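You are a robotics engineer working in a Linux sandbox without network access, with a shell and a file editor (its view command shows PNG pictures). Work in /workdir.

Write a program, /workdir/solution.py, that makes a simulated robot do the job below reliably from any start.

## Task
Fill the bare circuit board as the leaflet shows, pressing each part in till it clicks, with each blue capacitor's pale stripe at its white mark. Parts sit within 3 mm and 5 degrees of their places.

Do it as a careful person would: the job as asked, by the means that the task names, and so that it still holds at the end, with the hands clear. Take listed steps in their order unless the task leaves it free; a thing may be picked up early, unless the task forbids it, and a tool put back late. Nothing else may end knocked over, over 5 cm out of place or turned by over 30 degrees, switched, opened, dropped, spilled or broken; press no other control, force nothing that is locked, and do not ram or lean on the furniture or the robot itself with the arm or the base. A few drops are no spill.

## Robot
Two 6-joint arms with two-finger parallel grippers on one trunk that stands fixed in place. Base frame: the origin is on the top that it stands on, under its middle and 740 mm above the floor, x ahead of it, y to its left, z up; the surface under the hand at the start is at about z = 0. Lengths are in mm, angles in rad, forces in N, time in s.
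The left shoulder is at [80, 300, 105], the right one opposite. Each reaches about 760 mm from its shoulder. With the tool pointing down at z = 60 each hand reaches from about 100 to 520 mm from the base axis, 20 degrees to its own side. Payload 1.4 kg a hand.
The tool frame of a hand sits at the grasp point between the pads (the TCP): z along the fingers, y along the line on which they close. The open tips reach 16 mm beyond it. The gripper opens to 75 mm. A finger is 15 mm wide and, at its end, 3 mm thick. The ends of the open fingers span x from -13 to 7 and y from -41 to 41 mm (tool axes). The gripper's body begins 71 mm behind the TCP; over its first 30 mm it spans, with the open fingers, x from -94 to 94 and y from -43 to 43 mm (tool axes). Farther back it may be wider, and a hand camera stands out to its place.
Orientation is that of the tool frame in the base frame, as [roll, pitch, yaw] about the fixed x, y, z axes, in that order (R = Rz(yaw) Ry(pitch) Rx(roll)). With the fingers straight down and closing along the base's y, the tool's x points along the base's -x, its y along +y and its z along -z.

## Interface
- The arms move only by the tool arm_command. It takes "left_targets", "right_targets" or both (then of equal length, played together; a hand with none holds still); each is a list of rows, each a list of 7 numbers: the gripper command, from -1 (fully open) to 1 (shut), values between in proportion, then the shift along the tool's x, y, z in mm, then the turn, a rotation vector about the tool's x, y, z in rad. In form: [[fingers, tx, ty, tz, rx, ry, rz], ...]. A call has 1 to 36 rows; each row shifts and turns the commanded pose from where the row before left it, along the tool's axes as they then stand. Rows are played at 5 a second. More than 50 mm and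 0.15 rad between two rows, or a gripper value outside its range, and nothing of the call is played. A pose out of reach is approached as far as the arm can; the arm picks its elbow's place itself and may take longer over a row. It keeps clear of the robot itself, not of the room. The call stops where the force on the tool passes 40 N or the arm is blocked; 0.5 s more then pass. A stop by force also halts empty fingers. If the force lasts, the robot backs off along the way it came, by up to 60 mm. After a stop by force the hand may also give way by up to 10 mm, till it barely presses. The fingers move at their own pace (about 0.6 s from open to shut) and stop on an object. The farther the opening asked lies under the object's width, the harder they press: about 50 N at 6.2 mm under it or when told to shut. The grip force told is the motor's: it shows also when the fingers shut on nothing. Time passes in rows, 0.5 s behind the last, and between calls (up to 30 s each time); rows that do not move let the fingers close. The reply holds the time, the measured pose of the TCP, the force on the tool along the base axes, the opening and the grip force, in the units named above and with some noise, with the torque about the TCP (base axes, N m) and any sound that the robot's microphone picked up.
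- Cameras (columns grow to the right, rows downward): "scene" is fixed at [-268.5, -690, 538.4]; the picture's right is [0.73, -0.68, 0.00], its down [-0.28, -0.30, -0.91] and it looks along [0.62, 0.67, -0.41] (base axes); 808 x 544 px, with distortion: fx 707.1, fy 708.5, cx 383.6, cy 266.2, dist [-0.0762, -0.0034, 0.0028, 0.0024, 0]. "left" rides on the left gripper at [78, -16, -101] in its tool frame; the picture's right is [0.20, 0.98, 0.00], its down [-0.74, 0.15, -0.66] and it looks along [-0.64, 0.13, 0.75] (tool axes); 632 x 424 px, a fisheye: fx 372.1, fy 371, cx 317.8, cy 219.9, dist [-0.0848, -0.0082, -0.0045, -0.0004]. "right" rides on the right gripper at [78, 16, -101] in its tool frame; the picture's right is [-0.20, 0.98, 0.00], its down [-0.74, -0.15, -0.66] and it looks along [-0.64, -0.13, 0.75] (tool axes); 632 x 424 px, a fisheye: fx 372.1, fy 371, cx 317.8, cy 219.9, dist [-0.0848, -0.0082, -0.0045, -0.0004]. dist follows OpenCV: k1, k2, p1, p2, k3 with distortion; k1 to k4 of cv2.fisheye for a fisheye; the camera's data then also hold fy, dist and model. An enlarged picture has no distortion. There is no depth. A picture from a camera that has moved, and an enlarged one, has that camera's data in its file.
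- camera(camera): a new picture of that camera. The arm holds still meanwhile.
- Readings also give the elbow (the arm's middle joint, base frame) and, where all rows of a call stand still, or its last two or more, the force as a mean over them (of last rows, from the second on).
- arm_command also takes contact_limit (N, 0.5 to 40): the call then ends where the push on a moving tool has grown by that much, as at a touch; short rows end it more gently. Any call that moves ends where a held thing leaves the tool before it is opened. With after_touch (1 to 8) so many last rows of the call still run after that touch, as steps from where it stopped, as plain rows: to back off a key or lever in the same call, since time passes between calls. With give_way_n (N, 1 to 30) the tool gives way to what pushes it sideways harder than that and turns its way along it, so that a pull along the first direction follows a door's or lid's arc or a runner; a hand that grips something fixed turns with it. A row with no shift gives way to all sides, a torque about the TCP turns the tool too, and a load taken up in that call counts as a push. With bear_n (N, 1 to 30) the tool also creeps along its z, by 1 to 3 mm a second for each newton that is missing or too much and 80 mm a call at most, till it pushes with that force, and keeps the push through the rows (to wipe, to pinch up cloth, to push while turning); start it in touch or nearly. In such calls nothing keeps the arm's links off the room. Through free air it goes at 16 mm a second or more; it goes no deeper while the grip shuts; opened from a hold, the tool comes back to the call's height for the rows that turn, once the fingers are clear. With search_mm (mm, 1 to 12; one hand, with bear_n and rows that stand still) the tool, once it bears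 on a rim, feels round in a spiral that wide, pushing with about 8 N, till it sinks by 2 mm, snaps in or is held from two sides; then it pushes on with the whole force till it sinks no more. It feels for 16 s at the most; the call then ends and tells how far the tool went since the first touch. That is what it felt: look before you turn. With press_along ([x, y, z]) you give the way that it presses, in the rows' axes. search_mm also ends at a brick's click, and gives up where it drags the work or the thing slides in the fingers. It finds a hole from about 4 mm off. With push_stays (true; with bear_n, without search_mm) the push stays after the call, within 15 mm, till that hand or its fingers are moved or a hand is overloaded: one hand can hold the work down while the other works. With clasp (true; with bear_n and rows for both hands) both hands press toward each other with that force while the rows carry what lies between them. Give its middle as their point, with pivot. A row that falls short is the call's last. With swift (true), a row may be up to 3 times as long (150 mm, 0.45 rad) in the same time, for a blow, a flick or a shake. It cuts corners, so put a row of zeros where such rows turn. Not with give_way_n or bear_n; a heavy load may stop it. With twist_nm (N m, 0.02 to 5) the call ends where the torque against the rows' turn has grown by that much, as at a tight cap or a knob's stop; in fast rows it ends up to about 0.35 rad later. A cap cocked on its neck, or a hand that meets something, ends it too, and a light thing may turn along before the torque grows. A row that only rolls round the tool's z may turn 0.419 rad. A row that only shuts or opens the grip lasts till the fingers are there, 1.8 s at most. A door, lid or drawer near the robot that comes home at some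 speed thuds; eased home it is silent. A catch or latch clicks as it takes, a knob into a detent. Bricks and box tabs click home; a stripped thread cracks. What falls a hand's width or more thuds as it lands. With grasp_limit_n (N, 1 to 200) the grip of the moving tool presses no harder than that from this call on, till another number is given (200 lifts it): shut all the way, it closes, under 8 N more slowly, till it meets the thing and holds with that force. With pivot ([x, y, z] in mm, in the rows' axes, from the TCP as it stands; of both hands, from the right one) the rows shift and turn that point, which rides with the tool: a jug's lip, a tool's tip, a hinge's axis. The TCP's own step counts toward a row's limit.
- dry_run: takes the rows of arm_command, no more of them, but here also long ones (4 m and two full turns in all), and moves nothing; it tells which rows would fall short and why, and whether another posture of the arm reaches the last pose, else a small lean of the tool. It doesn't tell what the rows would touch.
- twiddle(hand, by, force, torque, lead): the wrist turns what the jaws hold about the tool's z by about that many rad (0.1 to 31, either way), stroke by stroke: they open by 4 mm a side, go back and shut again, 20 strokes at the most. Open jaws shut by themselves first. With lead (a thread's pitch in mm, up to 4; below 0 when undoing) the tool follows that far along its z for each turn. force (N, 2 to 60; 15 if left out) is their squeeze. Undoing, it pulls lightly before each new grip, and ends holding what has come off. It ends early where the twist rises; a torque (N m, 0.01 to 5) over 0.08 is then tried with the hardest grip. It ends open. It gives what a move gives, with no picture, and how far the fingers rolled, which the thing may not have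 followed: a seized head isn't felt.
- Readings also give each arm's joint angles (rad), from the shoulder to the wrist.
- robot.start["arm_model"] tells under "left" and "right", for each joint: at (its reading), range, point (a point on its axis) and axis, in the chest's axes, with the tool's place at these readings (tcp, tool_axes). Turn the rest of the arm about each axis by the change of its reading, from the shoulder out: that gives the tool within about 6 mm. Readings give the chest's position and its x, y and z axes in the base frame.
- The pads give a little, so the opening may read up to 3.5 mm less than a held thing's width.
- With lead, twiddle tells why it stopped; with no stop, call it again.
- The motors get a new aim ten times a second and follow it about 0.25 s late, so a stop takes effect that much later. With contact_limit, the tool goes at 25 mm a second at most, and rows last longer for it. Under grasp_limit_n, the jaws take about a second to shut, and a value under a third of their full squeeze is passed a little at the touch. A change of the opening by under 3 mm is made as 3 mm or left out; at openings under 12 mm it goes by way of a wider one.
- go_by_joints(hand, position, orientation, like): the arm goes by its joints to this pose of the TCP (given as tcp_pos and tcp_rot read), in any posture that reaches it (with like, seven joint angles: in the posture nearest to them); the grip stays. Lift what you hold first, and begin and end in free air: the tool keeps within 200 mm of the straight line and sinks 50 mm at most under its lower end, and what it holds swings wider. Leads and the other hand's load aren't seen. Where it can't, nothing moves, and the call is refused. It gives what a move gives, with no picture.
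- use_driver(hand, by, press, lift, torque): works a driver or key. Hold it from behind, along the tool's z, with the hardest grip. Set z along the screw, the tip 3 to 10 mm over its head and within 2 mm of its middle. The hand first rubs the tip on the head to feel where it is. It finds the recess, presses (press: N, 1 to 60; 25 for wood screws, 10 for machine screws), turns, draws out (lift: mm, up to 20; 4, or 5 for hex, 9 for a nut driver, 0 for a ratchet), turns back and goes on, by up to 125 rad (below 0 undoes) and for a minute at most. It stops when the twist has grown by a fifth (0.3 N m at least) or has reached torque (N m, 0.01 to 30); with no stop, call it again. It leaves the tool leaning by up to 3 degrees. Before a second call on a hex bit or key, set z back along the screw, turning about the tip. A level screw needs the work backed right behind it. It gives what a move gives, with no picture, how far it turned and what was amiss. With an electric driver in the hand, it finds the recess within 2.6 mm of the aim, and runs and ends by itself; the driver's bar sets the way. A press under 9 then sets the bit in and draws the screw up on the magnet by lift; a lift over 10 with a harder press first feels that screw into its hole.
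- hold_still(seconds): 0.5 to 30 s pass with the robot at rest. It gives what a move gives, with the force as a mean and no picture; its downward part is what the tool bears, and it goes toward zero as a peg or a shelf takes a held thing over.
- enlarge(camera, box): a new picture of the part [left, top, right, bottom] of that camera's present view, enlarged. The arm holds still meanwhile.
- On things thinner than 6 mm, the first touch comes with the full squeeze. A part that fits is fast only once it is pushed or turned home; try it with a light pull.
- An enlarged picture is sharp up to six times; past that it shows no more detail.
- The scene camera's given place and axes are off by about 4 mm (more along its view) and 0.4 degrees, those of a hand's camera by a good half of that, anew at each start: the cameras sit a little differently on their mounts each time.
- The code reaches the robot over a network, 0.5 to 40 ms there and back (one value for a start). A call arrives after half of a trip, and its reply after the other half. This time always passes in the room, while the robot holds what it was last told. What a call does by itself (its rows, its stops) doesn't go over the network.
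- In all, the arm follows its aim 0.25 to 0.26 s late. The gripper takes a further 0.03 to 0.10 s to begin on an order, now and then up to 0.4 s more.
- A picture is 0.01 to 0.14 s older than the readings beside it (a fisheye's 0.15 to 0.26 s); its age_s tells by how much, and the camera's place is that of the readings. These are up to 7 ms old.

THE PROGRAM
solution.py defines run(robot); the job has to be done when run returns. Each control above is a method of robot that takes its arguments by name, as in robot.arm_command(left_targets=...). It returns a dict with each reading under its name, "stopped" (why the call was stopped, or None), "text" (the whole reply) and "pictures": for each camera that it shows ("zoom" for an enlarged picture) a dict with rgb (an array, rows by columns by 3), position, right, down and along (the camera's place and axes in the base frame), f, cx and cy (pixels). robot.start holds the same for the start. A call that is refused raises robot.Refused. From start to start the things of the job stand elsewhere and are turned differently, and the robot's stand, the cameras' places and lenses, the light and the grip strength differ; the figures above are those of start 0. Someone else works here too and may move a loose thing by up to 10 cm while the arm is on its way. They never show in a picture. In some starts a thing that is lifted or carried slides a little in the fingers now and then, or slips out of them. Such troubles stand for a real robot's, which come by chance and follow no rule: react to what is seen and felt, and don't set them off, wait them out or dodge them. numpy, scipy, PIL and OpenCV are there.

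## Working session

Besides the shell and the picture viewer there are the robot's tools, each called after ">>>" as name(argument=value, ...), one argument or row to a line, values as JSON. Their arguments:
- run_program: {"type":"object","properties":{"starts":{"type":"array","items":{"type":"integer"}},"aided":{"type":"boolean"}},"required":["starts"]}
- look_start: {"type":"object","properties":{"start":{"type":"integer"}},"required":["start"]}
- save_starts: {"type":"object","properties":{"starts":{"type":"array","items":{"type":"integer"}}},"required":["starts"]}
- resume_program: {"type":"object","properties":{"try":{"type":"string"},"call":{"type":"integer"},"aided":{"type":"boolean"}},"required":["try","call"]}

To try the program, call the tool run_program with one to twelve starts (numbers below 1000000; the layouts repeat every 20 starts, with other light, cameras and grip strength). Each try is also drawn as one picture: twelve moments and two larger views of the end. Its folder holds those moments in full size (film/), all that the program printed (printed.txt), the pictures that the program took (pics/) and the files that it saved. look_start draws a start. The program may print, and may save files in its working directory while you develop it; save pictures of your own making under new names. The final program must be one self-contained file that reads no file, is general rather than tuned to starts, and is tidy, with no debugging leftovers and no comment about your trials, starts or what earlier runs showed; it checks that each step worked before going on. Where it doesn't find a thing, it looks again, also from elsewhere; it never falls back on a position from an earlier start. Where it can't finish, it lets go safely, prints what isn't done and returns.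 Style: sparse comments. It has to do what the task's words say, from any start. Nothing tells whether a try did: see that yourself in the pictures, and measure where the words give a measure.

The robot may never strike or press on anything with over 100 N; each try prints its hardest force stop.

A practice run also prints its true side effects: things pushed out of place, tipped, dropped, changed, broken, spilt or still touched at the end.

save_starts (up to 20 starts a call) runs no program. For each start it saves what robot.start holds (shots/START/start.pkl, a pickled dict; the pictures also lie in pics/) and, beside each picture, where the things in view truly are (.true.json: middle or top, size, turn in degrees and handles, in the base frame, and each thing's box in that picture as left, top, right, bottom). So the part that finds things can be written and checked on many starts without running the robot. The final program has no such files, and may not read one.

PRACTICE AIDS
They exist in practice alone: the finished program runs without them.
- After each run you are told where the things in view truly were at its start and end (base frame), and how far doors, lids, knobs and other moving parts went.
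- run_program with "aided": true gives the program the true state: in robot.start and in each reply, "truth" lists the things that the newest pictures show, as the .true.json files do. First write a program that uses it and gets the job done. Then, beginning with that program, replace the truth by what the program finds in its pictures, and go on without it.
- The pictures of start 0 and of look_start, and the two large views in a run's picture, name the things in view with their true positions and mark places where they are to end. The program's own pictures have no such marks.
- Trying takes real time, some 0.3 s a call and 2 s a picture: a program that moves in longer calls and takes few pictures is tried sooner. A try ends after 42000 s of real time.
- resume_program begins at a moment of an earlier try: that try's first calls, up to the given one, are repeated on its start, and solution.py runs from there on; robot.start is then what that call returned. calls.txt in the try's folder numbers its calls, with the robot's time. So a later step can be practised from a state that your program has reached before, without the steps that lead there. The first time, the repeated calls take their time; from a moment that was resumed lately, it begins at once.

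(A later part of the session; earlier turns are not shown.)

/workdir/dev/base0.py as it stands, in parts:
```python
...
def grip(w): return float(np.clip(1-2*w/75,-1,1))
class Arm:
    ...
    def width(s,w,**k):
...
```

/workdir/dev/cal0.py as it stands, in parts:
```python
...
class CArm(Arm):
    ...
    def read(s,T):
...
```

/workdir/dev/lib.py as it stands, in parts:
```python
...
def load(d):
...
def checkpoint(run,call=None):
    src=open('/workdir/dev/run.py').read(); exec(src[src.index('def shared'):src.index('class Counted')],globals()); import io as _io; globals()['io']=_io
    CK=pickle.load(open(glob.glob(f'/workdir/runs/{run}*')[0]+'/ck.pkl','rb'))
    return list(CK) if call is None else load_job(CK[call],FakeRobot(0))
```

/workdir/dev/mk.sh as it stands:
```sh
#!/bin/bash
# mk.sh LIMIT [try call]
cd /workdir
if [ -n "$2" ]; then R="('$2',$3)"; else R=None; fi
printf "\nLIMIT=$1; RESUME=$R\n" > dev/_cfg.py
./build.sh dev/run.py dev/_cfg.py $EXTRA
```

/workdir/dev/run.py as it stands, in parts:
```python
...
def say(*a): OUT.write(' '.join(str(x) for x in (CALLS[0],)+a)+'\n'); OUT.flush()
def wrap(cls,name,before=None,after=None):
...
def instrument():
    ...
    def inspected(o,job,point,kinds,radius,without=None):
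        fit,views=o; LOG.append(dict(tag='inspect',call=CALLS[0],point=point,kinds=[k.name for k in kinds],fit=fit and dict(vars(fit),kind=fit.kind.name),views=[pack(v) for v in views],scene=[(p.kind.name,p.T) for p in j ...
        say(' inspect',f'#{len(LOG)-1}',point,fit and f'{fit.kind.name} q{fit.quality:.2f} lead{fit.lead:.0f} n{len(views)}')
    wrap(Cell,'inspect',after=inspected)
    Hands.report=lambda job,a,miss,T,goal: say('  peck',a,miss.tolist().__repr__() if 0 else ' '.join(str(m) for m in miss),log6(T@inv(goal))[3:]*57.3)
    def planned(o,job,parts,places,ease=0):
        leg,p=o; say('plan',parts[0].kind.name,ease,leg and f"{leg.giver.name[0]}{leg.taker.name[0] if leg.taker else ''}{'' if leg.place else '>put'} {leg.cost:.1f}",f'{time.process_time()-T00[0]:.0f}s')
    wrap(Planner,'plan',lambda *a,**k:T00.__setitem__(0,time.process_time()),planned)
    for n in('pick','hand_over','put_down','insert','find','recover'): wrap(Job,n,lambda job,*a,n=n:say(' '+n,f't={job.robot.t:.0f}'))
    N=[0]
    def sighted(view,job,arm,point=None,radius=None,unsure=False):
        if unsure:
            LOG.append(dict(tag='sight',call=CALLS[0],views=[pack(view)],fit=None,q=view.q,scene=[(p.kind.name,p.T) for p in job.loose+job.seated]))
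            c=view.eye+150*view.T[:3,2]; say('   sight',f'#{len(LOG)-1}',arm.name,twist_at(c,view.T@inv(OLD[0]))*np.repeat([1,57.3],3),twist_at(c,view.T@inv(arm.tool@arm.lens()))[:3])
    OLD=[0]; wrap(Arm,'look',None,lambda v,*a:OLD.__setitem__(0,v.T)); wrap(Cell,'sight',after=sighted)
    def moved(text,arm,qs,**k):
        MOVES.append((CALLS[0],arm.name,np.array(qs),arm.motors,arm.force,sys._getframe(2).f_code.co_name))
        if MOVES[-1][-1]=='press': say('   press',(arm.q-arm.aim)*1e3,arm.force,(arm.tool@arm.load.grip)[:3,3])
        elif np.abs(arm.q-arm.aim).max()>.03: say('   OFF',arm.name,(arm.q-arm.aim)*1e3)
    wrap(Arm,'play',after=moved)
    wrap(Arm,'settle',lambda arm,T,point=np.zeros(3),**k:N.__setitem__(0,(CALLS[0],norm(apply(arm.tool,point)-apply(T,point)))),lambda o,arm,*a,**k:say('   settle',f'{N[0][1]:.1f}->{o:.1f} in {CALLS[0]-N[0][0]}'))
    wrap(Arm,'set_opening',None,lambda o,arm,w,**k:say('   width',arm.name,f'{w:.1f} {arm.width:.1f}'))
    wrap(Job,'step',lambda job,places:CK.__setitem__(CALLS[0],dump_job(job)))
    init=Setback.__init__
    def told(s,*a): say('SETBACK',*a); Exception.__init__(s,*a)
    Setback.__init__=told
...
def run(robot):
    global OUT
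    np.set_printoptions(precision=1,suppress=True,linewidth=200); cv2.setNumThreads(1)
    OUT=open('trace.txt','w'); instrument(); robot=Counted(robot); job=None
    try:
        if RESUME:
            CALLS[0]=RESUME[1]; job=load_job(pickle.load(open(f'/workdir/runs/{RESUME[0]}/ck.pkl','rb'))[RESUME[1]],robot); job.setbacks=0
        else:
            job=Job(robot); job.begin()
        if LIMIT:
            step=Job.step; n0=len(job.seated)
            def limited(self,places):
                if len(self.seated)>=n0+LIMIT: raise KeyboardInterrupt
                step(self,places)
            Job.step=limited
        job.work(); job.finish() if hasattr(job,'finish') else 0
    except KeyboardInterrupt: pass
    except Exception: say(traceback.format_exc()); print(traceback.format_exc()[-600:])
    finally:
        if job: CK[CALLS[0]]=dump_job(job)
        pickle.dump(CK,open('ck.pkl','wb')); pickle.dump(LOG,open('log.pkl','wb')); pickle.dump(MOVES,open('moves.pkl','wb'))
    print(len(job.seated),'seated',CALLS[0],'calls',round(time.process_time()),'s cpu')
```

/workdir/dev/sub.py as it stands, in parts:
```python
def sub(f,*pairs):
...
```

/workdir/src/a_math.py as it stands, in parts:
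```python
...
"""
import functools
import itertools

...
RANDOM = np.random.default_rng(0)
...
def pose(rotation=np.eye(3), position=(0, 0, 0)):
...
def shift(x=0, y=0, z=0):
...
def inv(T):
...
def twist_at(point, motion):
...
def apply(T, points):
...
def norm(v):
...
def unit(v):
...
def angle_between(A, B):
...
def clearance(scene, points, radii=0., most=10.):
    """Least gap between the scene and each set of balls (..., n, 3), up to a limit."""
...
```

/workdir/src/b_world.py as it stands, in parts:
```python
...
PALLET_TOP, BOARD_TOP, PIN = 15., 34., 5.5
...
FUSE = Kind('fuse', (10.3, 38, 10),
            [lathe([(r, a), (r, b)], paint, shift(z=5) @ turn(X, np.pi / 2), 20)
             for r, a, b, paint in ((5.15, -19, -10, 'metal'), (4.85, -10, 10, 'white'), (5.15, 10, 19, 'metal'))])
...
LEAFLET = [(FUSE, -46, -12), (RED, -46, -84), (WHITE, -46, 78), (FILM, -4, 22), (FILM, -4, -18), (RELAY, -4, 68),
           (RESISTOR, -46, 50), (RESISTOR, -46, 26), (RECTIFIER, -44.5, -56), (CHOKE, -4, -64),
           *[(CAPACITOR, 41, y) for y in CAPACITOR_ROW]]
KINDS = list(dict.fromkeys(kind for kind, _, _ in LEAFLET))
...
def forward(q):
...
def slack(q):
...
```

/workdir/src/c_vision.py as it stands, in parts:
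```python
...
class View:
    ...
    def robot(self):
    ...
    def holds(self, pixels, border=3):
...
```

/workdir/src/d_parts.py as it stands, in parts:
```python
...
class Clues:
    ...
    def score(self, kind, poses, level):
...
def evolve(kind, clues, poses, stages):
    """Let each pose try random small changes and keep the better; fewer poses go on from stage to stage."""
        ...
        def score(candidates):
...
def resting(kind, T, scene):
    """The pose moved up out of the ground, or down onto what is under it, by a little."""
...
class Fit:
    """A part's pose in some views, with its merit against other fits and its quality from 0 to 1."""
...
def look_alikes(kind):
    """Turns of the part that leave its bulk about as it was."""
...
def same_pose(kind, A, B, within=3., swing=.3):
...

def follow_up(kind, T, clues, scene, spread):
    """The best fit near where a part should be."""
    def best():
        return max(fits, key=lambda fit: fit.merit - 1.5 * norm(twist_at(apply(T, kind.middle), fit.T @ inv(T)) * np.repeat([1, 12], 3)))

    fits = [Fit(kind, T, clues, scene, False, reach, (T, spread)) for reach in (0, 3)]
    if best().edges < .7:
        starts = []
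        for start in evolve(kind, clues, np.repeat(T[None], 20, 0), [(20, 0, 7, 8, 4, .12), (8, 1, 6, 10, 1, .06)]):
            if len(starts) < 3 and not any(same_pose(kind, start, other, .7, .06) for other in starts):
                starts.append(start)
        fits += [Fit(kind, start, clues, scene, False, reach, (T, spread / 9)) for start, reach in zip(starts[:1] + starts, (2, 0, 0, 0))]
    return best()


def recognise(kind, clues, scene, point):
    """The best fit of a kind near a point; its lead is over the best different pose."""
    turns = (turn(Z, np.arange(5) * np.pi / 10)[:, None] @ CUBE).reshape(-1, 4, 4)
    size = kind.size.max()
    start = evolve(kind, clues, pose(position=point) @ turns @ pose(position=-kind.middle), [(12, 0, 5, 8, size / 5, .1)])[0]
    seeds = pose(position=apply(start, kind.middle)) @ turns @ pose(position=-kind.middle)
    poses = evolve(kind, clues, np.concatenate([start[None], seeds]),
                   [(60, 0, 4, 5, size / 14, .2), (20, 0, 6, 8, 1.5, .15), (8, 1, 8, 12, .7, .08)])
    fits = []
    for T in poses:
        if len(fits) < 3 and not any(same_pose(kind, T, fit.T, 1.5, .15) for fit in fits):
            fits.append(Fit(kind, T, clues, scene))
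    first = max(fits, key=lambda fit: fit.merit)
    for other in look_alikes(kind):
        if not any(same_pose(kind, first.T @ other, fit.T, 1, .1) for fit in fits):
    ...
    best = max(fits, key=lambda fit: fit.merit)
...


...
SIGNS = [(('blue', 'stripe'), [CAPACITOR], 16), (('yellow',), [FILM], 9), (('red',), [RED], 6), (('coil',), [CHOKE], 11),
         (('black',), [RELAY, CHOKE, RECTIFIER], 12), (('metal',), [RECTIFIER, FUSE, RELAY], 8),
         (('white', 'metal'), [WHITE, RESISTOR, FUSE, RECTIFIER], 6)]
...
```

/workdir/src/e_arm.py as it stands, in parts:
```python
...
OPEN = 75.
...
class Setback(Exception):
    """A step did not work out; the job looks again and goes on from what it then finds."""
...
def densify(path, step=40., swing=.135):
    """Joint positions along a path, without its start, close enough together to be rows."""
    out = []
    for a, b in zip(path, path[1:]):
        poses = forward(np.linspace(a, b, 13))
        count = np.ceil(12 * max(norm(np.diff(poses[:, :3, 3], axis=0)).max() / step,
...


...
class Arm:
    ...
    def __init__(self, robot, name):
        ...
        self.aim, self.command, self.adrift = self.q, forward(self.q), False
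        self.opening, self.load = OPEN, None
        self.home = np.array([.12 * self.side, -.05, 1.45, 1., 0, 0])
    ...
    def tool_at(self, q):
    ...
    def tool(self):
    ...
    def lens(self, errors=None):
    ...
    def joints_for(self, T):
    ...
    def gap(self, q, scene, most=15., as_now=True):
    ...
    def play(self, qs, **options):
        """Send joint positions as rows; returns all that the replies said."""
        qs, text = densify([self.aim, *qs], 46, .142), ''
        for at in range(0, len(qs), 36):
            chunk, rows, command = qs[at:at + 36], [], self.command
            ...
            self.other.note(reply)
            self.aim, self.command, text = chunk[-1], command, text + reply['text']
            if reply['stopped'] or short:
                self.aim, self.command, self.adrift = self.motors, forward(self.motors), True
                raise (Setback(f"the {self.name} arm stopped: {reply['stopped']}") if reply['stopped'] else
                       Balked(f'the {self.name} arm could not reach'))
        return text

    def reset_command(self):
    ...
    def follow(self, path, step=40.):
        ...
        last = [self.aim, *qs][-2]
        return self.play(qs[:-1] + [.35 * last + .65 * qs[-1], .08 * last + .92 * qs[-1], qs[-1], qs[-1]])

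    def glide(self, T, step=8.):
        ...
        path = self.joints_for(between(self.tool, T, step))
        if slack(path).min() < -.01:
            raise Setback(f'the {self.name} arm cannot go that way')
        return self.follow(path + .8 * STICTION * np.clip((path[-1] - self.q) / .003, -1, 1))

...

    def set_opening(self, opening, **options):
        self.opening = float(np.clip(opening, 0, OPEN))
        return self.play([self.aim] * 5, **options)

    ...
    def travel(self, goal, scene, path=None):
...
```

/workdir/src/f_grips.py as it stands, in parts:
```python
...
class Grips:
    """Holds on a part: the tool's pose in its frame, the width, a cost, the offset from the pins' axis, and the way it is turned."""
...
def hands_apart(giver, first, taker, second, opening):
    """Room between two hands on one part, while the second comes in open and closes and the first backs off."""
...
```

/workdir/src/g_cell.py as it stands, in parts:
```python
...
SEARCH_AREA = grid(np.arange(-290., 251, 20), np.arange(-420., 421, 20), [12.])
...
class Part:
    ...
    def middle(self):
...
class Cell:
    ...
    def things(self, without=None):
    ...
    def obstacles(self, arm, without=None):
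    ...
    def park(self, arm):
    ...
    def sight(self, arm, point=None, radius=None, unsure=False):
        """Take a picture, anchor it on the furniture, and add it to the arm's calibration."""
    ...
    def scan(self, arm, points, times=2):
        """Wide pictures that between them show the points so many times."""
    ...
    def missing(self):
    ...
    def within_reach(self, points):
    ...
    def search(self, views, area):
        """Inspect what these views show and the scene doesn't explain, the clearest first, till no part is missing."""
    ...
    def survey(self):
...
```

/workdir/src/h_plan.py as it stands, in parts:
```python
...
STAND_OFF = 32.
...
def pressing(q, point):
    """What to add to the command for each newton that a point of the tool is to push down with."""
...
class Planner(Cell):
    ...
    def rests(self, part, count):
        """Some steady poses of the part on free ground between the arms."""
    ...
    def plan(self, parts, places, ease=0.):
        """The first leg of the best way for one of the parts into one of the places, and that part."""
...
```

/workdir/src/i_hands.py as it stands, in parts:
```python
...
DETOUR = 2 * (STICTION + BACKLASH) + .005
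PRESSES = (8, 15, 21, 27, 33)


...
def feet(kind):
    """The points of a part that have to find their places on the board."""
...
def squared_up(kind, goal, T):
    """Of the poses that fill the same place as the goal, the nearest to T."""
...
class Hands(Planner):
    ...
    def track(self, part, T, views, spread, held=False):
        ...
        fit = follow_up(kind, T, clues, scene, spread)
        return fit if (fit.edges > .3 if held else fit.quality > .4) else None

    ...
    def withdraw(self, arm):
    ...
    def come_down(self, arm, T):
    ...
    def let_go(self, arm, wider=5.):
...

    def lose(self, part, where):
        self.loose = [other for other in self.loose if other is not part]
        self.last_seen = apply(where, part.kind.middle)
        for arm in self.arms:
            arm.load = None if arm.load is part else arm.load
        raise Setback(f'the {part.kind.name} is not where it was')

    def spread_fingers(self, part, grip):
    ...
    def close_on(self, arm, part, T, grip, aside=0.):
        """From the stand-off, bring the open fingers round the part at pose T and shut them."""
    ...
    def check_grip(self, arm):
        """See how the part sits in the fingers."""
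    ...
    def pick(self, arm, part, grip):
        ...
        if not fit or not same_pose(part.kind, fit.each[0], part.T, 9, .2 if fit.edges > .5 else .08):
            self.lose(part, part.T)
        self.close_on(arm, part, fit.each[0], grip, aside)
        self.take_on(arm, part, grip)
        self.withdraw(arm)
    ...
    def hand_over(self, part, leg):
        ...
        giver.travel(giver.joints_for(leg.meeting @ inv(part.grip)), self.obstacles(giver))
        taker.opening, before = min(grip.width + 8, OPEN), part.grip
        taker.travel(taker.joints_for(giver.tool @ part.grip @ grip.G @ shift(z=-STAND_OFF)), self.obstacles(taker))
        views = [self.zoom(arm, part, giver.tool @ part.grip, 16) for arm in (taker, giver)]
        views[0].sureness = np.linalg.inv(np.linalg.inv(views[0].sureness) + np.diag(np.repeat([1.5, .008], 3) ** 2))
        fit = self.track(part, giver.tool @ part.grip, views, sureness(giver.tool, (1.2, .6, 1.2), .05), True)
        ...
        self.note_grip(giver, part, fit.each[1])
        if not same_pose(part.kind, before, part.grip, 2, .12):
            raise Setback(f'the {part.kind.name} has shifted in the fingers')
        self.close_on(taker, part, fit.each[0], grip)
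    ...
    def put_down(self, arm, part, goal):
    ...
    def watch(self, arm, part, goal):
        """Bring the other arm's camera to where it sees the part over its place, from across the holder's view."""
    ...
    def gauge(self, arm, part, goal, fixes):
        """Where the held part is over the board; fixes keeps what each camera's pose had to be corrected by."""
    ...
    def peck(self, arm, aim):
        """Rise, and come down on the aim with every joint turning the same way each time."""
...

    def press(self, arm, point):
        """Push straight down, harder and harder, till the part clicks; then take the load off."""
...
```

```bash
cd /workdir && cat > dev/t.py <<'EOF'
exec(open('dev/sub.py').read())
s=open('src/d_parts.py').read()
a=s.index("def follow_up("); b=s.index("def recognise(")
s=s[:a]+'''def follow_up(kind, T, clues, scene, spread):
    """The best fit near where a part should be, or turned over or round if that suits the pictures far better."""
    centre, eye, starts = apply(T, kind.middle), clues[0].view.eye, []
    for start in evolve(kind, clues, np.repeat(T[None], 20, 0), [(20, 0, 7, 8, 4, .12), (8, 1, 6, 10, 1, .06)]):
        if len(clues) == 1:
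            ray = apply(start, kind.middle) - eye
            start = pose(position=unit(ray) * norm(centre - eye) - ray) @ start
        if len(starts) < 3 and not any(same_pose(kind, start, other, .5, .06) for other in starts):
            starts.append(start)
    fits = [Fit(kind, T, clues, scene, False, reach, (T, spread)) for reach in (0, 3)]
    fits += [Fit(kind, start, clues, scene, False, reach, (T, spread / 9)) for start, reach in zip(starts[:1] + starts, (2, 0, 0, 0))]
    best = max(fits, key=lambda fit: fit.merit - 2 * norm(twist_at(centre, fit.T @ inv(T)) * np.repeat([1, 20], 3)))
    turned = [best.T @ other for other in look_alikes(kind) if not same_pose(kind, other, np.eye(4))]
    scores = sum(clue.score(kind, own @ inv(best.T) @ np.array(turned), 1) for clue, own in zip(clues, best.each)) if turned else []
    rivals = [Fit(kind, turned[i], clues, scene, False, 2, (turned[i], spread / 9)) for i in np.argsort(scores)[::-1][:2]]
    return max([best, *rivals], key=lambda fit: fit.merit + 25 * (fit is best))


'''+s[b:]
open('src/d_parts.py','w').write(s)

sub('src/e_arm.py','''        qs, text = densify([self.aim, *qs], 46, .142), \'\'
''','''        qs, text = densify([self.aim, *qs], 46, .142), \'\'
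''','''    out = []
    for a, b in zip(path, path[1:]):
        poses = forward(''','''    if slack(np.array(path)).min() < -.15:
        raise Setback('an arm cannot go that way')
    out = []
    for a, b in zip(path, path[1:]):
        poses = forward(''',
'''            self.aim, self.command, text = chunk[-1], command, text + reply['text']
''','''            self.aim, self.command = chunk[-1], command
            self.clicks += any(word in line for line in reply['text'].splitlines() if 'heard' in line for word in ('snap', 'click'))
''','''        qs, text = densify([self.aim, *qs], 46, .142), \'\'
''','''        qs = densify([self.aim, *qs], 46, .142)
''','''could not reach'))
        return text
''','''could not reach'))
''','"""Send joint positions as rows; returns all that the replies said."""','"""Send joint positions as rows."""',
'self.opening, self.load = OPEN, None','self.opening, self.load, self.clicks = OPEN, None, 0',
'        return self.play(qs[:-1] +','        self.play(qs[:-1] +','        return self.follow(path + .8','        self.follow(path + .8',
'''    def set_opening(self, opening, **options):
        self.opening = float(np.clip(opening, 0, OPEN))
        return self.play([self.aim] * 5, **options)''','''    def set_opening(self, opening):
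        self.opening = float(np.clip(opening, 0, OPEN))
        self.play([self.aim] * 5)''',
'''        if slack(path).min() < -.01:
''','''        if slack(path).min() < -.02:
''')

s=open('src/i_hands.py').read()
a=s.index("    def press(self, arm, point):")
s=s[:a]+'''    def find_holes(self, arm, part, goal, fixes):
        """Set the part down lightly, see by how much it misses, and try again till its pins are in."""
        kind, hover = part.kind, shift(z=PIN + 2)
        aim = arm.joints_for(inv(fixes[arm]) @ hover @ goal @ inv(part.grip))
        for attempt in range(14):
            self.peck(arm, aim)
            T = self.gauge(arm, part, goal, fixes)
            goal = squared_up(kind, goal, T)
            if angle_between(T, goal) > .4 or not len(self.holds(arm, part, goal, part.hold, True, 2)):
                raise Setback(f'the {kind.name} has shifted in the fingers')
            miss = apply(T, feet(kind)) - apply(goal, feet(kind))
            self.report(attempt, miss, T, goal)
            height, aside = miss[:, Z].mean(), norm(miss[:, :2]).max()
            if angle_between(T, goal) < .06 and (aside < 1.2 and height < PIN - 1.2 or kind is FUSE and aside < .7 and height < PIN + 2):
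                return goal
            scatter = RANDOM.normal(0, .08 * max(attempt - 4, 0), 2)
            motion = shift(*scatter, height) @ goal @ inv(T)
            aim = aim + (arm.joints_for(motion @ arm.tool) - arm.q) * (1 if attempt < 2 else .75)
            above = apply(arm.tool_at(aim) @ inv(arm.tool) @ T, feet(kind).mean(0))[Z] - apply(goal, feet(kind).mean(0))[Z]
            aim = arm.joints_for(shift(z=(PIN - PECK_DEPTH if aside < 4 else PIN + 1) - above) @ arm.tool_at(aim))
        raise Setback(f'the {kind.name} did not find its holes')

    def press(self, arm, point, clicks):
        """Push straight down, harder and harder, till the part clicks; then take the load off."""
        start, trim = arm.q, np.zeros(6)
        push = pressing(start, point)
        with contextlib.suppress(Setback):
            for force in PRESSES:
                aim = start + force * push + trim
                arm.play([*np.linspace(arm.aim, aim, 6)[1:], aim])
                if arm.clicks > clicks:
                    break
                trim[3:] += .7 * (start - arm.q)[3:]
        arm.play([*np.linspace(arm.aim, arm.q + 2 * push, 8)[1:], arm.q])

    def insert(self, arm, part, leg):
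        kind, clicks, fixes = part.kind, arm.clicks, {}
        self.park(arm.other)
        self.come_down(arm, shift(z=PIN + 9) @ leg.goal @ inv(part.grip))
        for each in [arm, arm.other][:1 + self.watch(arm, part, leg.goal)]:
            view = self.sight(each, unsure=True)
            fixes[each] = view.T @ inv(each.tool @ each.lens())
        goal = self.find_holes(arm, part, leg.goal, fixes)
        self.press(arm, apply(part.grip, feet(kind).mean(0)), clicks)
        clicked = arm.clicks > clicks
        try:
            T = self.gauge(arm, part, goal, fixes)
            self.report(clicked, apply(T, feet(kind)) - apply(goal, feet(kind)), T, goal)
            home = same_pose(kind, T, goal, 2.5, .15) and clicked
        except Setback:
            home = clicked
        if not home:
            raise Setback(f'the {kind.name} did not click home')
        part.T, part.place = goal, leg.place
        self.seated.append(part)
        self.let_go(arm)
        self.withdraw(arm)
        self.park(arm.other)
'''
open('src/i_hands.py','w').write(s)
sub('src/i_hands.py','PRESSES = (8, 15, 21, 27, 33)\n','PECK_DEPTH = 5.\nPRESSES = (8, 15, 21, 27, 32, 36)\n',
'''        return fit if (fit.edges > .3 if held else fit.quality > .4) else None''','''        return fit if fit.edges > .3 and (held or fit.edges > .4 and fit.quality > .5) else None''',
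'''    def lose(self, part, where):
        self.loose = [other for other in self.loose if other is not part]
        self.last_seen = apply(where, part.kind.middle)
        for arm in self.arms:
            arm.load = None if arm.load is part else arm.load
        raise Setback(f'the {part.kind.name} is not where it was')
''','''    def forget(self, part, near):
        self.loose = [other for other in self.loose if other is not part]
        self.last_seen = near * (1, 1, 0)
''','''            self.lose(part, part.T)
        self.close_on(arm, part, fit.each[0], grip, aside)
        self.take_on''','''            self.forget(part, part.middle)
            raise Setback(f'the {part.kind.name} is not where it was')
        try:
            self.close_on(arm, part, fit.each[0], grip, aside)
        except Setback:
            self.forget(part, part.middle)
            raise
        self.take_on''','''            self.lose(part, part.T)
        part.T = resting(part.kind, fit.T, self.things(part))''','''            self.forget(part, part.middle)
        else:
            part.T = resting(part.kind, fit.T, self.things(part))''',
'''        taker.opening, before = min(grip.width + 8, OPEN), part.grip
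''','''        taker.opening = min(grip.width + 8, OPEN)
''','''        taker.travel(taker.joints_for(giver.tool @ part.grip @ grip.G @ shift(z=-STAND_OFF)), self.obstacles(taker))
''','''        taker.travel(taker.joints_for(giver.tool @ part.grip @ grip.G @ shift(z=-STAND_OFF)), self.obstacles(taker))
        before = part.grip
''','''        if not same_pose(part.kind, before, part.grip, 2, .12):
''','''        rooms = [hands_apart(giver, Grips(inv(held)[None], part.hold.width, *[None] * 3), taker, grip[None], 8)[0, 0]
                 for held in (before, part.grip)]
        if not same_pose(part.kind, before, part.grip, 6, .25) or rooms[1] < min(rooms[0] - .7, 1):
''')
sub('src/a_math.py','import functools\n','import contextlib\nimport functools\n')
EOF
python dev/t.py
cat > src/j_job.py <<'EOF'


# ---------------------------------------------------------------- the job

EASES = (0, .7, 1.4)


class Job(Hands):
    def __init__(self, robot):
        super().__init__(robot)
        self.last_seen, self.in_the_way = None, None

    def begin(self):
        for arm in self.arms:
            if not arm.parked and not arm.sightings:
                arm.follow([arm.q - (0, .15, .05, 0, 0, 0)])
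            arm.opening = 0
        for arm in self.arms:
            self.park(arm)
        self.survey()

    def open_places(self):
        return [place for place in LEAFLET if not any(part.place is place for part in self.seated)]

    @property
    def held(self):
        return [arm.load for arm in self.arms if arm.load]

    def look_round(self, centre, radius):
        area, views = SEARCH_AREA[self.within_reach(SEARCH_AREA) & (norm(SEARCH_AREA - centre) < radius)], []
        for arm in sorted(self.arms, key=lambda arm: arm.parked):
            mine = area[(area[:, Y] * arm.side > -30) | (radius < 150)]
            if len(mine) and (not views or radius >= 150):
                self.park(arm.other)
                arm.opening = 0
                views += self.scan(arm, mine)
        if views:
            self.search(views, area)

    def find_again(self):
        """Look for a part that has moved or fallen, in wider and wider circles."""
        near, self.last_seen, count = self.last_seen, None, len(self.loose)
        for radius in (45, 130, 260):
            if len(self.loose) == count and self.missing():
                self.look_round(near, radius)

    def find(self, kind):
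        """Look all over for a part; one that was taken for a like one is looked at anew."""
        alike = {other for _, kinds, _ in SIGNS if kind in kinds for other in kinds}
        for doubted in ((), alike):
            self.loose = [part for part in self.loose if part.kind not in doubted]
            self.look_round(np.zeros(3), np.inf)
            if any(part.kind is kind for part in self.loose):
                return
        raise Setback(f'no {kind.name} was found')

    def set_aside(self, part):
        """The next move that takes a part to a free spot."""
        for ease in np.repeat(EASES, 2):
            leg = self.leg(part, self.starts(part, ease), self.rests(part, 60), lambda arm: [], False, ease)
            if leg:
                break
        else:
            self.in_the_way = None
            raise Setback(f'there is no way to set the {part.kind.name} aside')
        if self.held:
            self.in_the_way = None
            self.put_down(leg.giver, part, leg.goal)
        else:
            self.pick(leg.giver, part, leg.first)

    def neighbour(self, parts):
        """A loose part that may be keeping the hands off these."""
        gaps = {other: min(clearance([(other.kind.bulk, other.T)], apply(part.T, part.kind.points), 0, 50) for part in parts)
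                for other in self.loose if other not in parts}
        return min((other for other, gap in gaps.items() if gap < 45), key=gaps.get, default=None)

    def step(self, places):
        """Do the next move towards filling one of these places, which are all for one kind of part."""
        kind = places[0][0]
        if self.last_seen is not None and not self.held:
            return self.find_again()
        strays = [part for part in self.held + self.loose if part is self.in_the_way or part.kind is not kind
                  and (part in self.held or (np.abs(part.middle[:2]) < (70, 100)).all())]
        if strays and (not self.held or strays[0] in self.held):
            return self.set_aside(strays[0])
        parts = self.held or [part for part in self.loose if part.kind is kind]
        if not parts:
            return self.find(kind)
        for ease in EASES[len(self.held):]:
            leg, part = self.plan(parts, places, ease)
            if leg:
                break
        else:
            self.in_the_way = parts[0] if self.held else self.neighbour(parts)
            raise Setback(f'there is no way to handle the {kind.name}')
        if not self.held:
            self.pick(leg.giver, part, leg.first)
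        elif leg.taker:
            self.hand_over(part, leg)
        elif leg.place:
            self.insert(leg.giver, part, leg)
        else:
            self.put_down(leg.giver, part, leg.goal)

    def recover(self):
        """Find out what each hand still holds, and bring the hands into free air."""
        for arm in sorted(self.arms, key=lambda arm: arm.load is not None):
            with contextlib.suppress(Setback):
                arm.set_opening(arm.opening)
                if arm.load and arm.width < arm.load.hold.width[0] - 6:
                    self.forget(arm.load, arm.tool[:3, 3])
                    arm.load = None
                if not arm.load and arm.width > arm.opening + 2:
                    self.let_go(arm, 8)
                for _ in range(2):
                    if arm.gap(arm.q[None], self.obstacles(arm))[0] < 10:
                        self.withdraw(arm)
                if arm.load:
                    self.check_grip(arm)

    def attempt(self, action, *arguments):
        try:
            action(*arguments)
            return True
        except (Setback, ValueError, self.robot.Refused) as trouble:
            print(trouble)
            with contextlib.suppress(ValueError, self.robot.Refused):
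                self.recover()
            return False

    def fill(self, kind):
        """Fill the open places of one kind, as long as that gets anywhere."""
        setbacks = steps = 0
        while setbacks < 9 and steps < 40 and (places := [place for place in self.open_places() if place[0] is kind]):
            done, steps = len(self.seated), steps + 1
            if not self.attempt(self.step, places):
                setbacks += 1
                if self.held and setbacks % 3 == 0:
                    self.in_the_way = self.held[0]
            if len(self.seated) > done:
                setbacks = steps = 0

    def work(self):
        if not any(self.attempt(self.begin) for _ in range(3)):
            return
        for kind in KINDS * 2:
            self.fill(kind)

    def finish(self):
        for _ in range(3):
            if self.held:
                self.attempt(self.set_aside, self.held[0])
        for arm in self.arms * 2:
            self.attempt(self.park, arm)
        for kind, x, y in self.open_places():
            print(f'Not done: the {kind.name} at ({x}, {y}) mm from the middle of the board.')


def run(robot):
    cv2.setNumThreads(1)
    job = Job(robot)
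    job.work()
    job.finish()
EOF
python - <<'EOF'
exec(open('/workdir/dev/sub.py').read())
sub('/workdir/src/j_job.py','''        if not any(self.attempt(self.begin) for _ in range(3)):
            return
        for kind in KINDS * 2:
            self.fill(kind)
''','''        if self.surveyed or any(self.attempt(self.begin) for _ in range(3)):
            for kind in KINDS * 2:
                self.fill(kind)
''')
sub('/workdir/dev/run.py','''            job=Job(robot); job.begin()
''','''            job=Job(robot)
''',"; job.setbacks=0","","'find','recover')","'find','find_again','set_aside','recover')",
"job.work(); job.finish() if hasattr(job,'finish') else 0","job.work(); job.finish()",
"        elif np.abs(arm.q-arm.aim).max()>.03:","        elif np.abs(arm.q-arm.aim).max()>.035:",
"    wrap(Job,'step',lambda","    wrap(Arm,'reset_command',None,lambda o,arm:say('   reset',arm.name,arm.adrift,(arm.q-arm.aim)*1e3))\n    wrap(Job,'step',lambda",
"    init=Setback.__init__","""    rec=Job.recover
    def recover(job):
        if sys.exc_info()[0] and not issubclass(sys.exc_info()[0],Setback): say('SETBACK',traceback.format_exc())
        rec(job)
    Job.recover=recover
    init=Setback.__init__""")
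EOF
dev/mk.sh 0; python -c "import solution"
```

```text
(no output)
```

>>> run_program(
  starts=[23,41,44],
  aided=true,
)

```text
start 23: the program ran to its end; ended at 2168 s after 1397 calls; force stops 0; side effects: cb film1 is still touched; picture: runs/025_start23/film.png
truly, at the start (base frame, mm): cartridge fuse middle [250.0, -303.0, 20.0], turned 29.0 degrees; white header middle [405.0, 199.0, 22.0], turned 84.0 degrees; red header middle [345.0, 144.0, 20.0], turned 107.0 degrees; film capacitor middle [378.0, 110.0, 21.0], turned -97.0 degrees; film capacitor middle [427.0, -257.0, 21.0], turned -56.0 degrees; power relay middle [401.0, 300.0, 14.0], turned -16.0 degrees; cement resistor middle [553.0, 275.0, 20.0], turned 172.0 degrees; cement resistor middle [588.0, 211.0, 20.0], turned 103.0 degrees; finned rectifier middle [506.0, -41.0, 23.0], turned 136.0 degrees; ring choke middle [471.0, -313.0, 25.0], turned -58.0 degrees; electrolytic capacitor middle [443.0, 125.0, 31.0], turned -169.0 degrees; electrolytic capacitor middle [501.0, 29.0, 31.0], turned 87.0 degrees; electrolytic capacitor middle [447.0, -197.0, 31.0], turned 48.0 degrees; electrolytic capacitor middle [575.0, -274.0, 31.0], turned 94.0 degrees; bare board middle [403.0, -20.0, 38.0], turned -90.0 degrees; board kit pallet middle [493.0, -20.0, 20.0], turned -90.0 degrees
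truly, at the end (base frame, mm): cartridge fuse middle [357.0, -30.0, 45.0], turned 90.0 degrees; white header middle [357.0, 60.0, 45.0], turned 90.0 degrees; red header middle [357.0, -102.0, 38.0], turned -91.0 degrees; film capacitor middle [378.0, 110.0, 21.0], turned -97.0 degrees; film capacitor middle [437.0, 343.0, 251.0], turned -172.0 degrees; power relay middle [401.0, 300.0, 14.0], turned -16.0 degrees; cement resistor middle [553.0, 275.0, 20.0], turned 172.0 degrees; cement resistor middle [588.0, 211.0, 20.0], turned 103.0 degrees; finned rectifier middle [506.0, -41.0, 23.0], turned 136.0 degrees; ring choke middle [471.0, -313.0, 25.0], turned -58.0 degrees; electrolytic capacitor middle [441.0, 125.0, 31.0], turned 175.0 degrees; electrolytic capacitor middle [501.0, 31.0, 31.0], turned 87.0 degrees; electrolytic capacitor middle [448.0, -196.0, 31.0], turned 48.0 degrees; electrolytic capacitor middle [575.0, -272.0, 31.0], turned 95.0 degrees; bare board middle [403.0, -18.0, 42.0], turned -90.0 degrees; board kit pallet middle [493.0, -20.0, 20.0], turned -90.0 degrees
film capacitor aside
there is no way to set the film capacitor aside
there is no way to set the film capacitor aside
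there is no way to set the film capacitor aside
there is no way to set the film capacitor aside
there is no way to set the film capacitor aside
there is no way to set the film capacitor aside
there is no way to set the film capacitor aside
there is no way to set the film capacitor aside
there is no way to set the film capacitor aside
there is no way to set the film capacitor aside
there is no way to set the film capacitor aside
there is no way to set the film capacitor aside
there is no way to set the film capacitor aside
there is no way to set the film capacitor aside
there is no way to set the film capacitor aside
there is no way to set the film capacitor aside
there is no way to set the film capacitor aside
there is no way to set the film capacitor aside
there is no way to set the film capacitor aside
there is no way to set the film capacitor aside
there is no way to set the film capacitor aside
there is no way to set the film capacitor aside
there is no way to set the film capacitor aside
there is no way to set the film capacitor aside
there is no way to set the film capacitor aside
there is no way to set the film capacitor aside
there is no way to set the film capacitor aside
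there is no way to set the film capacitor aside
there is no way to set the film capacitor aside
there is no way to set the film capacitor aside
there is no way to set the film capacitor aside
there is no way to set the film capacitor aside
there is no way to set the film capacitor aside
there is no way to set the film capacitor aside
there is no way to set the film capacitor aside
Not done: the film capacitor at (-4, 22) mm from the middle of the board.
Not done: the film capacitor at (-4, -18) mm from the middle of the board.
Not done: the relay at (-4, 68) mm from the middle of the board.
Not done: the resistor at (-46, 50) mm from the middle of the board.
Not done: the resistor at (-46, 26) mm from the middle of the board.
Not done: the rectifier at (-44.5, -56) mm from the middle of the board.
Not done: the choke at (-4, -64) mm from the middle of the board.
Not done: the capacitor at (41, 63) mm from the middle of the board.
Not done: the capacitor at (41, 21) mm from the middle of the board.
Not done: the capacitor at (41, -21) mm from the middle of the board.
Not done: the capacitor at (41, -63) mm from the middle of the board.
3 seated 1397 calls 284 s cpu

start 41: the program ran to its end; ended at 2105 s after 1363 calls; force stops 0; side effects: cb film1 is still touched; picture: runs/025_start41/film.png
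truly, at the start (base frame, mm): cartridge fuse middle [188.0, -53.0, 20.0], turned -143.0 degrees; white header middle [237.0, 112.0, 20.0], turned -170.0 degrees; red header middle [297.0, 52.0, 20.0], turned -162.0 degrees; film capacitor middle [395.0, 202.0, 21.0], turned 65.0 degrees; film capacitor middle [271.0, -387.0, 13.0], turned -9.0 degrees; power relay middle [222.0, -134.0, 28.0], turned -91.0 degrees; cement resistor middle [365.0, 169.0, 20.0], turned -153.0 degrees; cement resistor middle [399.0, 239.0, 12.0], turned 5.0 degrees; finned rectifier middle [232.0, -189.0, 24.0], turned -17.0 degrees; ring choke middle [236.0, 14.0, 25.0], turned -71.0 degrees; electrolytic capacitor middle [438.0, 160.0, 45.0], turned -90.0 degrees; electrolytic capacitor middle [466.0, 36.0, 31.0], turned 104.0 degrees; electrolytic capacitor middle [438.0, -230.0, 45.0], turned -90.0 degrees; electrolytic capacitor middle [473.0, -325.0, 31.0], turned -2.0 degrees; bare board middle [353.0, -70.0, 38.0], turned -90.0 degrees; board kit pallet middle [443.0, -70.0, 20.0], turned -90.0 degrees
truly, at the end (base frame, mm): cartridge fuse middle [307.0, -82.0, 42.0], turned -90.0 degrees; white header middle [307.0, 8.0, 37.0], turned 90.0 degrees; red header middle [307.0, -154.0, 37.0], turned -90.0 degrees; film capacitor middle [395.0, 202.0, 21.0], turned 65.0 degrees; film capacitor middle [429.0, 342.0, 242.0], turned 97.0 degrees; power relay middle [222.0, -134.0, 28.0], turned -91.0 degrees; cement resistor middle [365.0, 169.0, 20.0], turned -153.0 degrees; cement resistor middle [399.0, 239.0, 12.0], turned 5.0 degrees; finned rectifier middle [232.0, -189.0, 24.0], turned -17.0 degrees; ring choke middle [236.0, 14.0, 25.0], turned -71.0 degrees; electrolytic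 capacitor middle [438.0, 160.0, 45.0], turned -90.0 degrees; electrolytic capacitor middle [466.0, 36.0, 31.0], turned -77.0 degrees; electrolytic capacitor middle [438.0, -230.0, 45.0], turned -90.0 degrees; electrolytic capacitor middle [473.0, -325.0, 31.0], turned -3.0 degrees; bare board middle [353.0, -70.0, 38.0], turned -90.0 degrees; leaflet middle [614.0, -70.0, 148.0], turned -90.0 degrees
film capacitor aside
there is no way to set the film capacitor aside
there is no way to set the film capacitor aside
there is no way to set the film capacitor aside
there is no way to set the film capacitor aside
there is no way to set the film capacitor aside
there is no way to set the film capacitor aside
there is no way to set the film capacitor aside
there is no way to set the film capacitor aside
there is no way to set the film capacitor aside
there is no way to set the film capacitor aside
there is no way to set the film capacitor aside
there is no way to set the film capacitor aside
there is no way to set the film capacitor aside
there is no way to set the film capacitor aside
there is no way to set the film capacitor aside
there is no way to set the film capacitor aside
there is no way to set the film capacitor aside
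there is no way to set the film capacitor aside
there is no way to set the film capacitor aside
there is no way to set the film capacitor aside
there is no way to set the film capacitor aside
there is no way to set the film capacitor aside
there is no way to set the film capacitor aside
there is no way to set the film capacitor aside
there is no way to set the film capacitor aside
there is no way to set the film capacitor aside
there is no way to set the film capacitor aside
there is no way to set the film capacitor aside
there is no way to set the film capacitor aside
there is no way to set the film capacitor aside
there is no way to set the film capacitor aside
there is no way to set the film capacitor aside
there is no way to set the film capacitor aside
there is no way to set the film capacitor aside
there is no way to set the film capacitor aside
Not done: the film capacitor at (-4, 22) mm from the middle of the board.
Not done: the film capacitor at (-4, -18) mm from the middle of the board.
Not done: the relay at (-4, 68) mm from the middle of the board.
Not done: the resistor at (-46, 50) mm from the middle of the board.
Not done: the resistor at (-46, 26) mm from the middle of the board.
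Not done: the rectifier at (-44.5, -56) mm from the middle of the board.
Not done: the choke at (-4, -64) mm from the middle of the board.
Not done: the capacitor at (41, 63) mm from the middle of the board.
Not done: the capacitor at (41, 21) mm from the middle of the board.
Not done: the capacitor at (41, -21) mm from the middle of the board.
Not done: the capacitor at (41, -63) mm from the middle of the board.
3 seated 1363 calls 268 s cpu

start 44: the program ran to its end; ended at 2062 s after 1294 calls; force stops 0; side effects: cb film0 is still touched; picture: runs/025_start44/film.png
truly, at the start (base frame, mm): cartridge fuse middle [289.0, -92.0, 20.0], turned 139.0 degrees; white header middle [251.0, 86.0, 20.0], turned 0.0 degrees; red header middle [217.0, -148.0, 20.0], turned 112.0 degrees; film capacitor middle [440.0, 170.0, 21.0], turned -13.0 degrees; film capacitor middle [353.0, -257.0, 21.0], turned -19.0 degrees; power relay middle [545.0, 250.0, 28.0], turned -159.0 degrees; cement resistor middle [517.0, 29.0, 20.0], turned -124.0 degrees; cement resistor middle [534.0, 295.0, 5.0], turned -77.0 degrees; finned rectifier middle [201.0, -300.0, 16.0], turned -134.0 degrees; ring choke middle [485.0, -153.0, 28.0], turned -72.0 degrees; electrolytic capacitor middle [535.0, 199.0, 31.0], turned -83.0 degrees; electrolytic capacitor middle [486.0, 111.0, 30.0], turned -99.0 degrees; electrolytic capacitor middle [523.0, -93.0, 31.0], turned -64.0 degrees; electrolytic capacitor middle [470.0, -217.0, 30.0], turned 144.0 degrees; bare board middle [403.0, -20.0, 38.0], turned -90.0 degrees; board kit pallet middle [493.0, -20.0, 20.0], turned -90.0 degrees
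truly, at the end (base frame, mm): cartridge fuse middle [357.0, -32.0, 42.0], turned 90.0 degrees; white header middle [357.0, 58.0, 37.0], turned 90.0 degrees; red header middle [356.0, -104.0, 37.0], turned -90.0 degrees; film capacitor middle [436.0, -347.0, 259.0], turned 178.0 degrees; film capacitor middle [353.0, -257.0, 21.0], turned -19.0 degrees; power relay middle [545.0, 250.0, 28.0], turned -159.0 degrees; cement resistor middle [517.0, 29.0, 20.0], turned -124.0 degrees; cement resistor middle [534.0, 295.0, 5.0], turned -77.0 degrees; finned rectifier middle [201.0, -300.0, 16.0], turned -134.0 degrees; ring choke middle [485.0, -153.0, 28.0], turned -72.0 degrees; electrolytic capacitor middle [535.0, 199.0, 31.0], turned -83.0 degrees; electrolytic capacitor middle [486.0, 111.0, 30.0], turned -99.0 degrees; electrolytic capacitor middle [523.0, -93.0, 31.0], turned -64.0 degrees; electrolytic capacitor middle [470.0, -217.0, 30.0], turned 144.0 degrees; bare board middle [403.0, -20.0, 38.0], turned -90.0 degrees; board kit pallet middle [493.0, -20.0, 20.0], turned -90.0 degrees
film capacitor aside
there is no way to set the film capacitor aside
there is no way to set the film capacitor aside
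there is no way to set the film capacitor aside
there is no way to set the film capacitor aside
there is no way to set the film capacitor aside
there is no way to set the film capacitor aside
there is no way to set the film capacitor aside
there is no way to set the film capacitor aside
there is no way to set the film capacitor aside
there is no way to set the film capacitor aside
there is no way to set the film capacitor aside
there is no way to set the film capacitor aside
there is no way to set the film capacitor aside
there is no way to set the film capacitor aside
there is no way to set the film capacitor aside
there is no way to set the film capacitor aside
there is no way to set the film capacitor aside
there is no way to set the film capacitor aside
there is no way to set the film capacitor aside
there is no way to set the film capacitor aside
there is no way to set the film capacitor aside
there is no way to set the film capacitor aside
there is no way to set the film capacitor aside
there is no way to set the film capacitor aside
there is no way to set the film capacitor aside
there is no way to set the film capacitor aside
there is no way to set the film capacitor aside
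there is no way to set the film capacitor aside
there is no way to set the film capacitor aside
there is no way to set the film capacitor aside
there is no way to set the film capacitor aside
there is no way to set the film capacitor aside
there is no way to set the film capacitor aside
there is no way to set the film capacitor aside
there is no way to set the film capacitor aside
Not done: the film capacitor at (-4, 22) mm from the middle of the board.
Not done: the film capacitor at (-4, -18) mm from the middle of the board.
Not done: the relay at (-4, 68) mm from the middle of the board.
Not done: the resistor at (-46, 50) mm from the middle of the board.
Not done: the resistor at (-46, 26) mm from the middle of the board.
Not done: the rectifier at (-44.5, -56) mm from the middle of the board.
Not done: the choke at (-4, -64) mm from the middle of the board.
Not done: the capacitor at (41, 63) mm from the middle of the board.
Not done: the capacitor at (41, 21) mm from the middle of the board.
Not done: the capacitor at (41, -21) mm from the middle of the board.
Not done: the capacitor at (41, -63) mm from the middle of the board.
3 seated 1294 calls 220 s cpu
```

```bash
cd /workdir; for r in 025_start44 025_start41; do grep -E 'peck|SETBACK|snap|plan' runs/$r/trace.txt | cut -c1-120 | head -48; done
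```

```text
265 plan fuse 0 r 1.5 1s
281 plan fuse 0.7 r 1.3 1s
289   peck 0 [-0.1  1.5  5.8] [-1.5  1.5  6.8] [1.9 0.  2.7]
292   peck 1 [-0.3  0.1  5.6] [0.  0.1 5.6] [-0.1 -0.  -0.7]
294    ! right None ['heard: snap']
297   peck True [0.1 0.2 0.6] [-0.6  0.2  0.5] [-0.2  0.6  1.3]
300 plan red header 0 rl 7.0 3s
317 plan red header 0.7 rl 5.1 0s
338 plan red header 0.7 l 1.4 0s
347   peck 0 [3.8 2.  5.5] [3.8 2.  5.5] [ 0.3 -0.3  0.3]
350   peck 1 [-0.5  0.1  4.3] [-0.5  0.1  4.3] [-0.1 -0.1 -0.1]
354    ! left None ['heard: snap']
357   peck True [ 0.1  0.1 -0.1] [ 0.1  0.1 -0.1] [-0.1 -0.3 -0.3]
360 plan white header 0 rl 5.0 1s
373 plan white header 0.7 rl 2.7 0s
393 plan white header 0.7 l 0.0 0s
401   peck 0 [2.  2.1 9.4] [2.3 2.1 9.5] [-0.5 -0.6  1.3]
404   peck 1 [ 0.8 -1.2  5.5] [ 0.7 -1.2  5.5] [ 0.   0.  -0.4]
407   peck 2 [0.2 0.1 2.7] [0.3 0.1 2.7] [ 0.3 -0.1  0.2]
409    ! left None ['heard: snap']
412   peck True [0.1 0.3 0.2] [0.1 0.3 0. ] [ 0.8 -0.1  0.1]
415 plan film capacitor 0 lr 2.2 1s
430 plan film capacitor 0.7 lr 1.4 0s
450 plan film capacitor 0.7 r 0.4 0s
458   peck 0 [-3.2  1.7  6.6] [-2.7  1.7  6.2] [1.1 0.9 1.4]
461   peck 1 [-0.3  1.4  6.5] [-0.2  1.4  6.2] [ 0.9 -0.5  0.2]
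464   peck 2 [-0.4  1.3  5.9] [-0.1  1.3  5.9] [0.  0.1 0.6]
467   peck 3 [-0.3  1.3  5.8] [-0.2  1.3  5.8] [ 0.1 -0.   0.4]
470   peck 4 [-0.2  1.2  5.8] [-0.2  1.2  5.7] [ 0.1 -0.1  0. ]
473   peck 5 [-0.3  1.   5.3] [-0.3  1.   5.3] [ 0.   0.1 -0.2]
476   peck 6 [-0.3  1.   5.4] [-0.3  1.   5.3] [ 0.2 -0.1  0.1]
479   peck 7 [-0.3  1.   5.4] [-0.3  1.   5.4] [-0.1  0.2  0.1]
482   peck 8 [-0.3  0.9  5.3] [-0.3  0.9  5.3] [ 0.   0.  -0.2]
485   peck 9 [-0.3  0.9  5.4] [-0.2  0.9  5.3] [ 0.2 -0.1  0.2]
488   peck 10 [-0.3  0.8  5.3] [-0.3  0.8  5.4] [-0.1  0.3 -0.1]
491   peck 11 [-0.3  0.8  5.3] [-0.2  0.8  5.2] [ 0.5 -0.4  0.1]
494   peck 12 [-0.3  0.8  5.3] [-0.3  0.8  5.3] [-0.   0.4  0.2]
497   peck 13 [-0.3  0.8  5.3] [-0.3  0.8  5.2] [ 0.2  0.  -0.2]
497 SETBACK the film capacitor did not find its holes
501 plan film capacitor 0.7 r 0.4 0s
510   peck 0 [-0.2  0.3  6.1] [-0.1  0.3  6. ] [ 0.3 -0.1  0.3]
513   peck 1 [-0.3  0.2  5.3] [-0.2  0.2  5.3] [-0.1 -0.   0.3]
516   peck 2 [-0.2  0.1  5.1] [-0.1  0.1  5.2] [-0.4  0.2  0.2]
519   peck 3 [-0.2  0.2  4.9] [-0.1  0.2  4.9] [-0.1 -0.1  0.2]
522   peck 4 [-0.1  0.2  4.9] [0.  0.2 4.9] [-0.1 -0.7  0.4]
525   peck 5 [-0.1  0.1  5. ] [-0.1  0.1  5. ] [-0.2  0.4  0. ]
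528   peck 6 [-0.1  0.1  5. ] [-0.1  0.1  5. ] [0.1 0.1 0.2]
531   peck 7 [-0.1  0.2  5.1] [-0.1  0.2  5. ] [ 0. -0.  0.]
205 plan fuse 0 r 1.4 2s
215 plan fuse 0.7 r 1.6 1s
223   peck 0 [-0.7  1.2  8.8] [-1.7  1.1 10. ] [ 2.3 -0.   1.8]
226   peck 1 [-0.2  1.2  5.5] [-0.4  1.2  5.5] [ 0.  -0.   0.4]
229   peck 2 [-0.4 -1.1  6.7] [ 0.3 -1.1  5.1] [-3.  -0.  -1.5]
232   peck 3 [-0.2 -0.9  6. ] [ 0.2 -0.9  5.6] [-0.8  0.  -0.9]
235   peck 4 [0.  0.6 4.3] [-0.5  0.5  5.9] [ 3.  -0.   1.1]
238   peck 5 [-0.1 -0.4  5.5] [-0.2 -0.4  4.9] [-1.  -0.   0.1]
241    ! right None ['heard: snap']
244   peck True [ 0.2 -0.4  0.3] [-0.4 -0.4  0.5] [ 0.4 -0.5  1.2]
247 plan red header 0 r>put 0.8 24s
264 plan red header 0.7 r>put 0.0 14s
273 plan red header 0 lr 6.3 2s
291 plan red header 0.7 lr 3.8 0s
305 plan red header 0.7 r 0.7 0s
313   peck 0 [-0.2  1.9  9.5] [-0.2  1.9  9.6] [ 0.3  0.2 -0. ]
316   peck 1 [-0.5 -0.2  3. ] [-0.5 -0.2  3. ] [ 0.1 -0.2  0.1]
318    ! right None ['heard: snap']
321   peck True [-0.8  0.2  0.2] [-0.8  0.2  0.2] [ 0.5  0.7 -0.2]
324 plan white header 0 lr 3.8 1s
333 plan white header 0.7 lr 2.6 0s
346 plan white header 0.7 r 0.1 0s
354   peck 0 [-1.6  1.5  6.5] [-1.5  1.5  6.4] [0.  0.5 0.1]
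357   peck 1 [-0.3  0.2  2.5] [-0.2  0.2  2.4] [ 0.5 -0.6  0.3]
360    ! right None ['heard: snap']
363   peck True [ 0.3 -0.3  0.1] [ 0.3 -0.3  0.2] [-0.3 -1.3  0.1]
367 plan film capacitor 0 rl 2.1 2s
377 plan film capacitor 0.7 rl 2.8 0s
392 plan film capacitor 0.7 l 0.4 0s
400   peck 0 [0.7 2.  7.5] [0.1 1.9 8.2] [ 2.1 -0.7  1.6]
403   peck 1 [-0.3 -0.4  5.4] [-0.2 -0.4  5.3] [-0.5 -0.6 -0.2]
406   peck 2 [-0.4 -0.6  5.5] [-0.3 -0.6  5.4] [-0.5 -0.2 -0.3]
409   peck 3 [-0.1  0.1  5.7] [-0.   0.1  5.8] [ 0.3 -1.9 -0. ]
412   peck 4 [ 2.5 -1.6  5.7] [ 2.4 -1.6  5.5] [-0.5  0.8  0.4]
415   peck 5 [-0.  -0.6  5.7] [ 0.  -0.6  5.5] [-0.3 -1.1 -0.2]
418   peck 6 [ 1.8 -2.4  5.6] [ 1.7 -2.4  5.7] [ 0.2 -1.3  0.2]
421   peck 7 [ 0.  -1.3  5.8] [ 0.  -1.3  5.6] [-0.4  0.2  0. ]
424   peck 8 [0.  1.9 5.7] [-0.1  1.9  5.6] [-0.2  1.9  0.2]
427   peck 9 [-2.7  1.2  5.7] [-2.7  1.2  5.9] [ 0.6  1.1 -0.1]
430   peck 10 [-0.8  2.8  5.6] [-0.8  2.8  5.8] [ 0.4  0.6 -0. ]
433   peck 11 [-0.3  0.7  5.4] [-0.3  0.7  5.4] [0.2 0.3 0. ]
436   peck 12 [-0.   0.7  5.5] [-0.   0.7  5.7] [ 0.6 -2.2 -0.1]
439   peck 13 [-0.1 -0.6  5.6] [ 0.1 -0.6  5.5] [-0.3 -0.8 -0.4]
439 SETBACK the film capacitor did not find its holes
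443 plan film capacitor 0.7 l 0.4 0s
452   peck 0 [-0.2  1.2  7.4] [-0.7  1.1  8.1] [ 1.9 -1.2  1.4]
455   peck 1 [-0.  -0.8  5.9] [ 0.1 -0.8  5.7] [-0.5 -2.3 -0.3]
458   peck 2 [ 1.7 -0.8  5.7] [ 1.4 -0.8  5.6] [-0.4  1.1  0.8]
```

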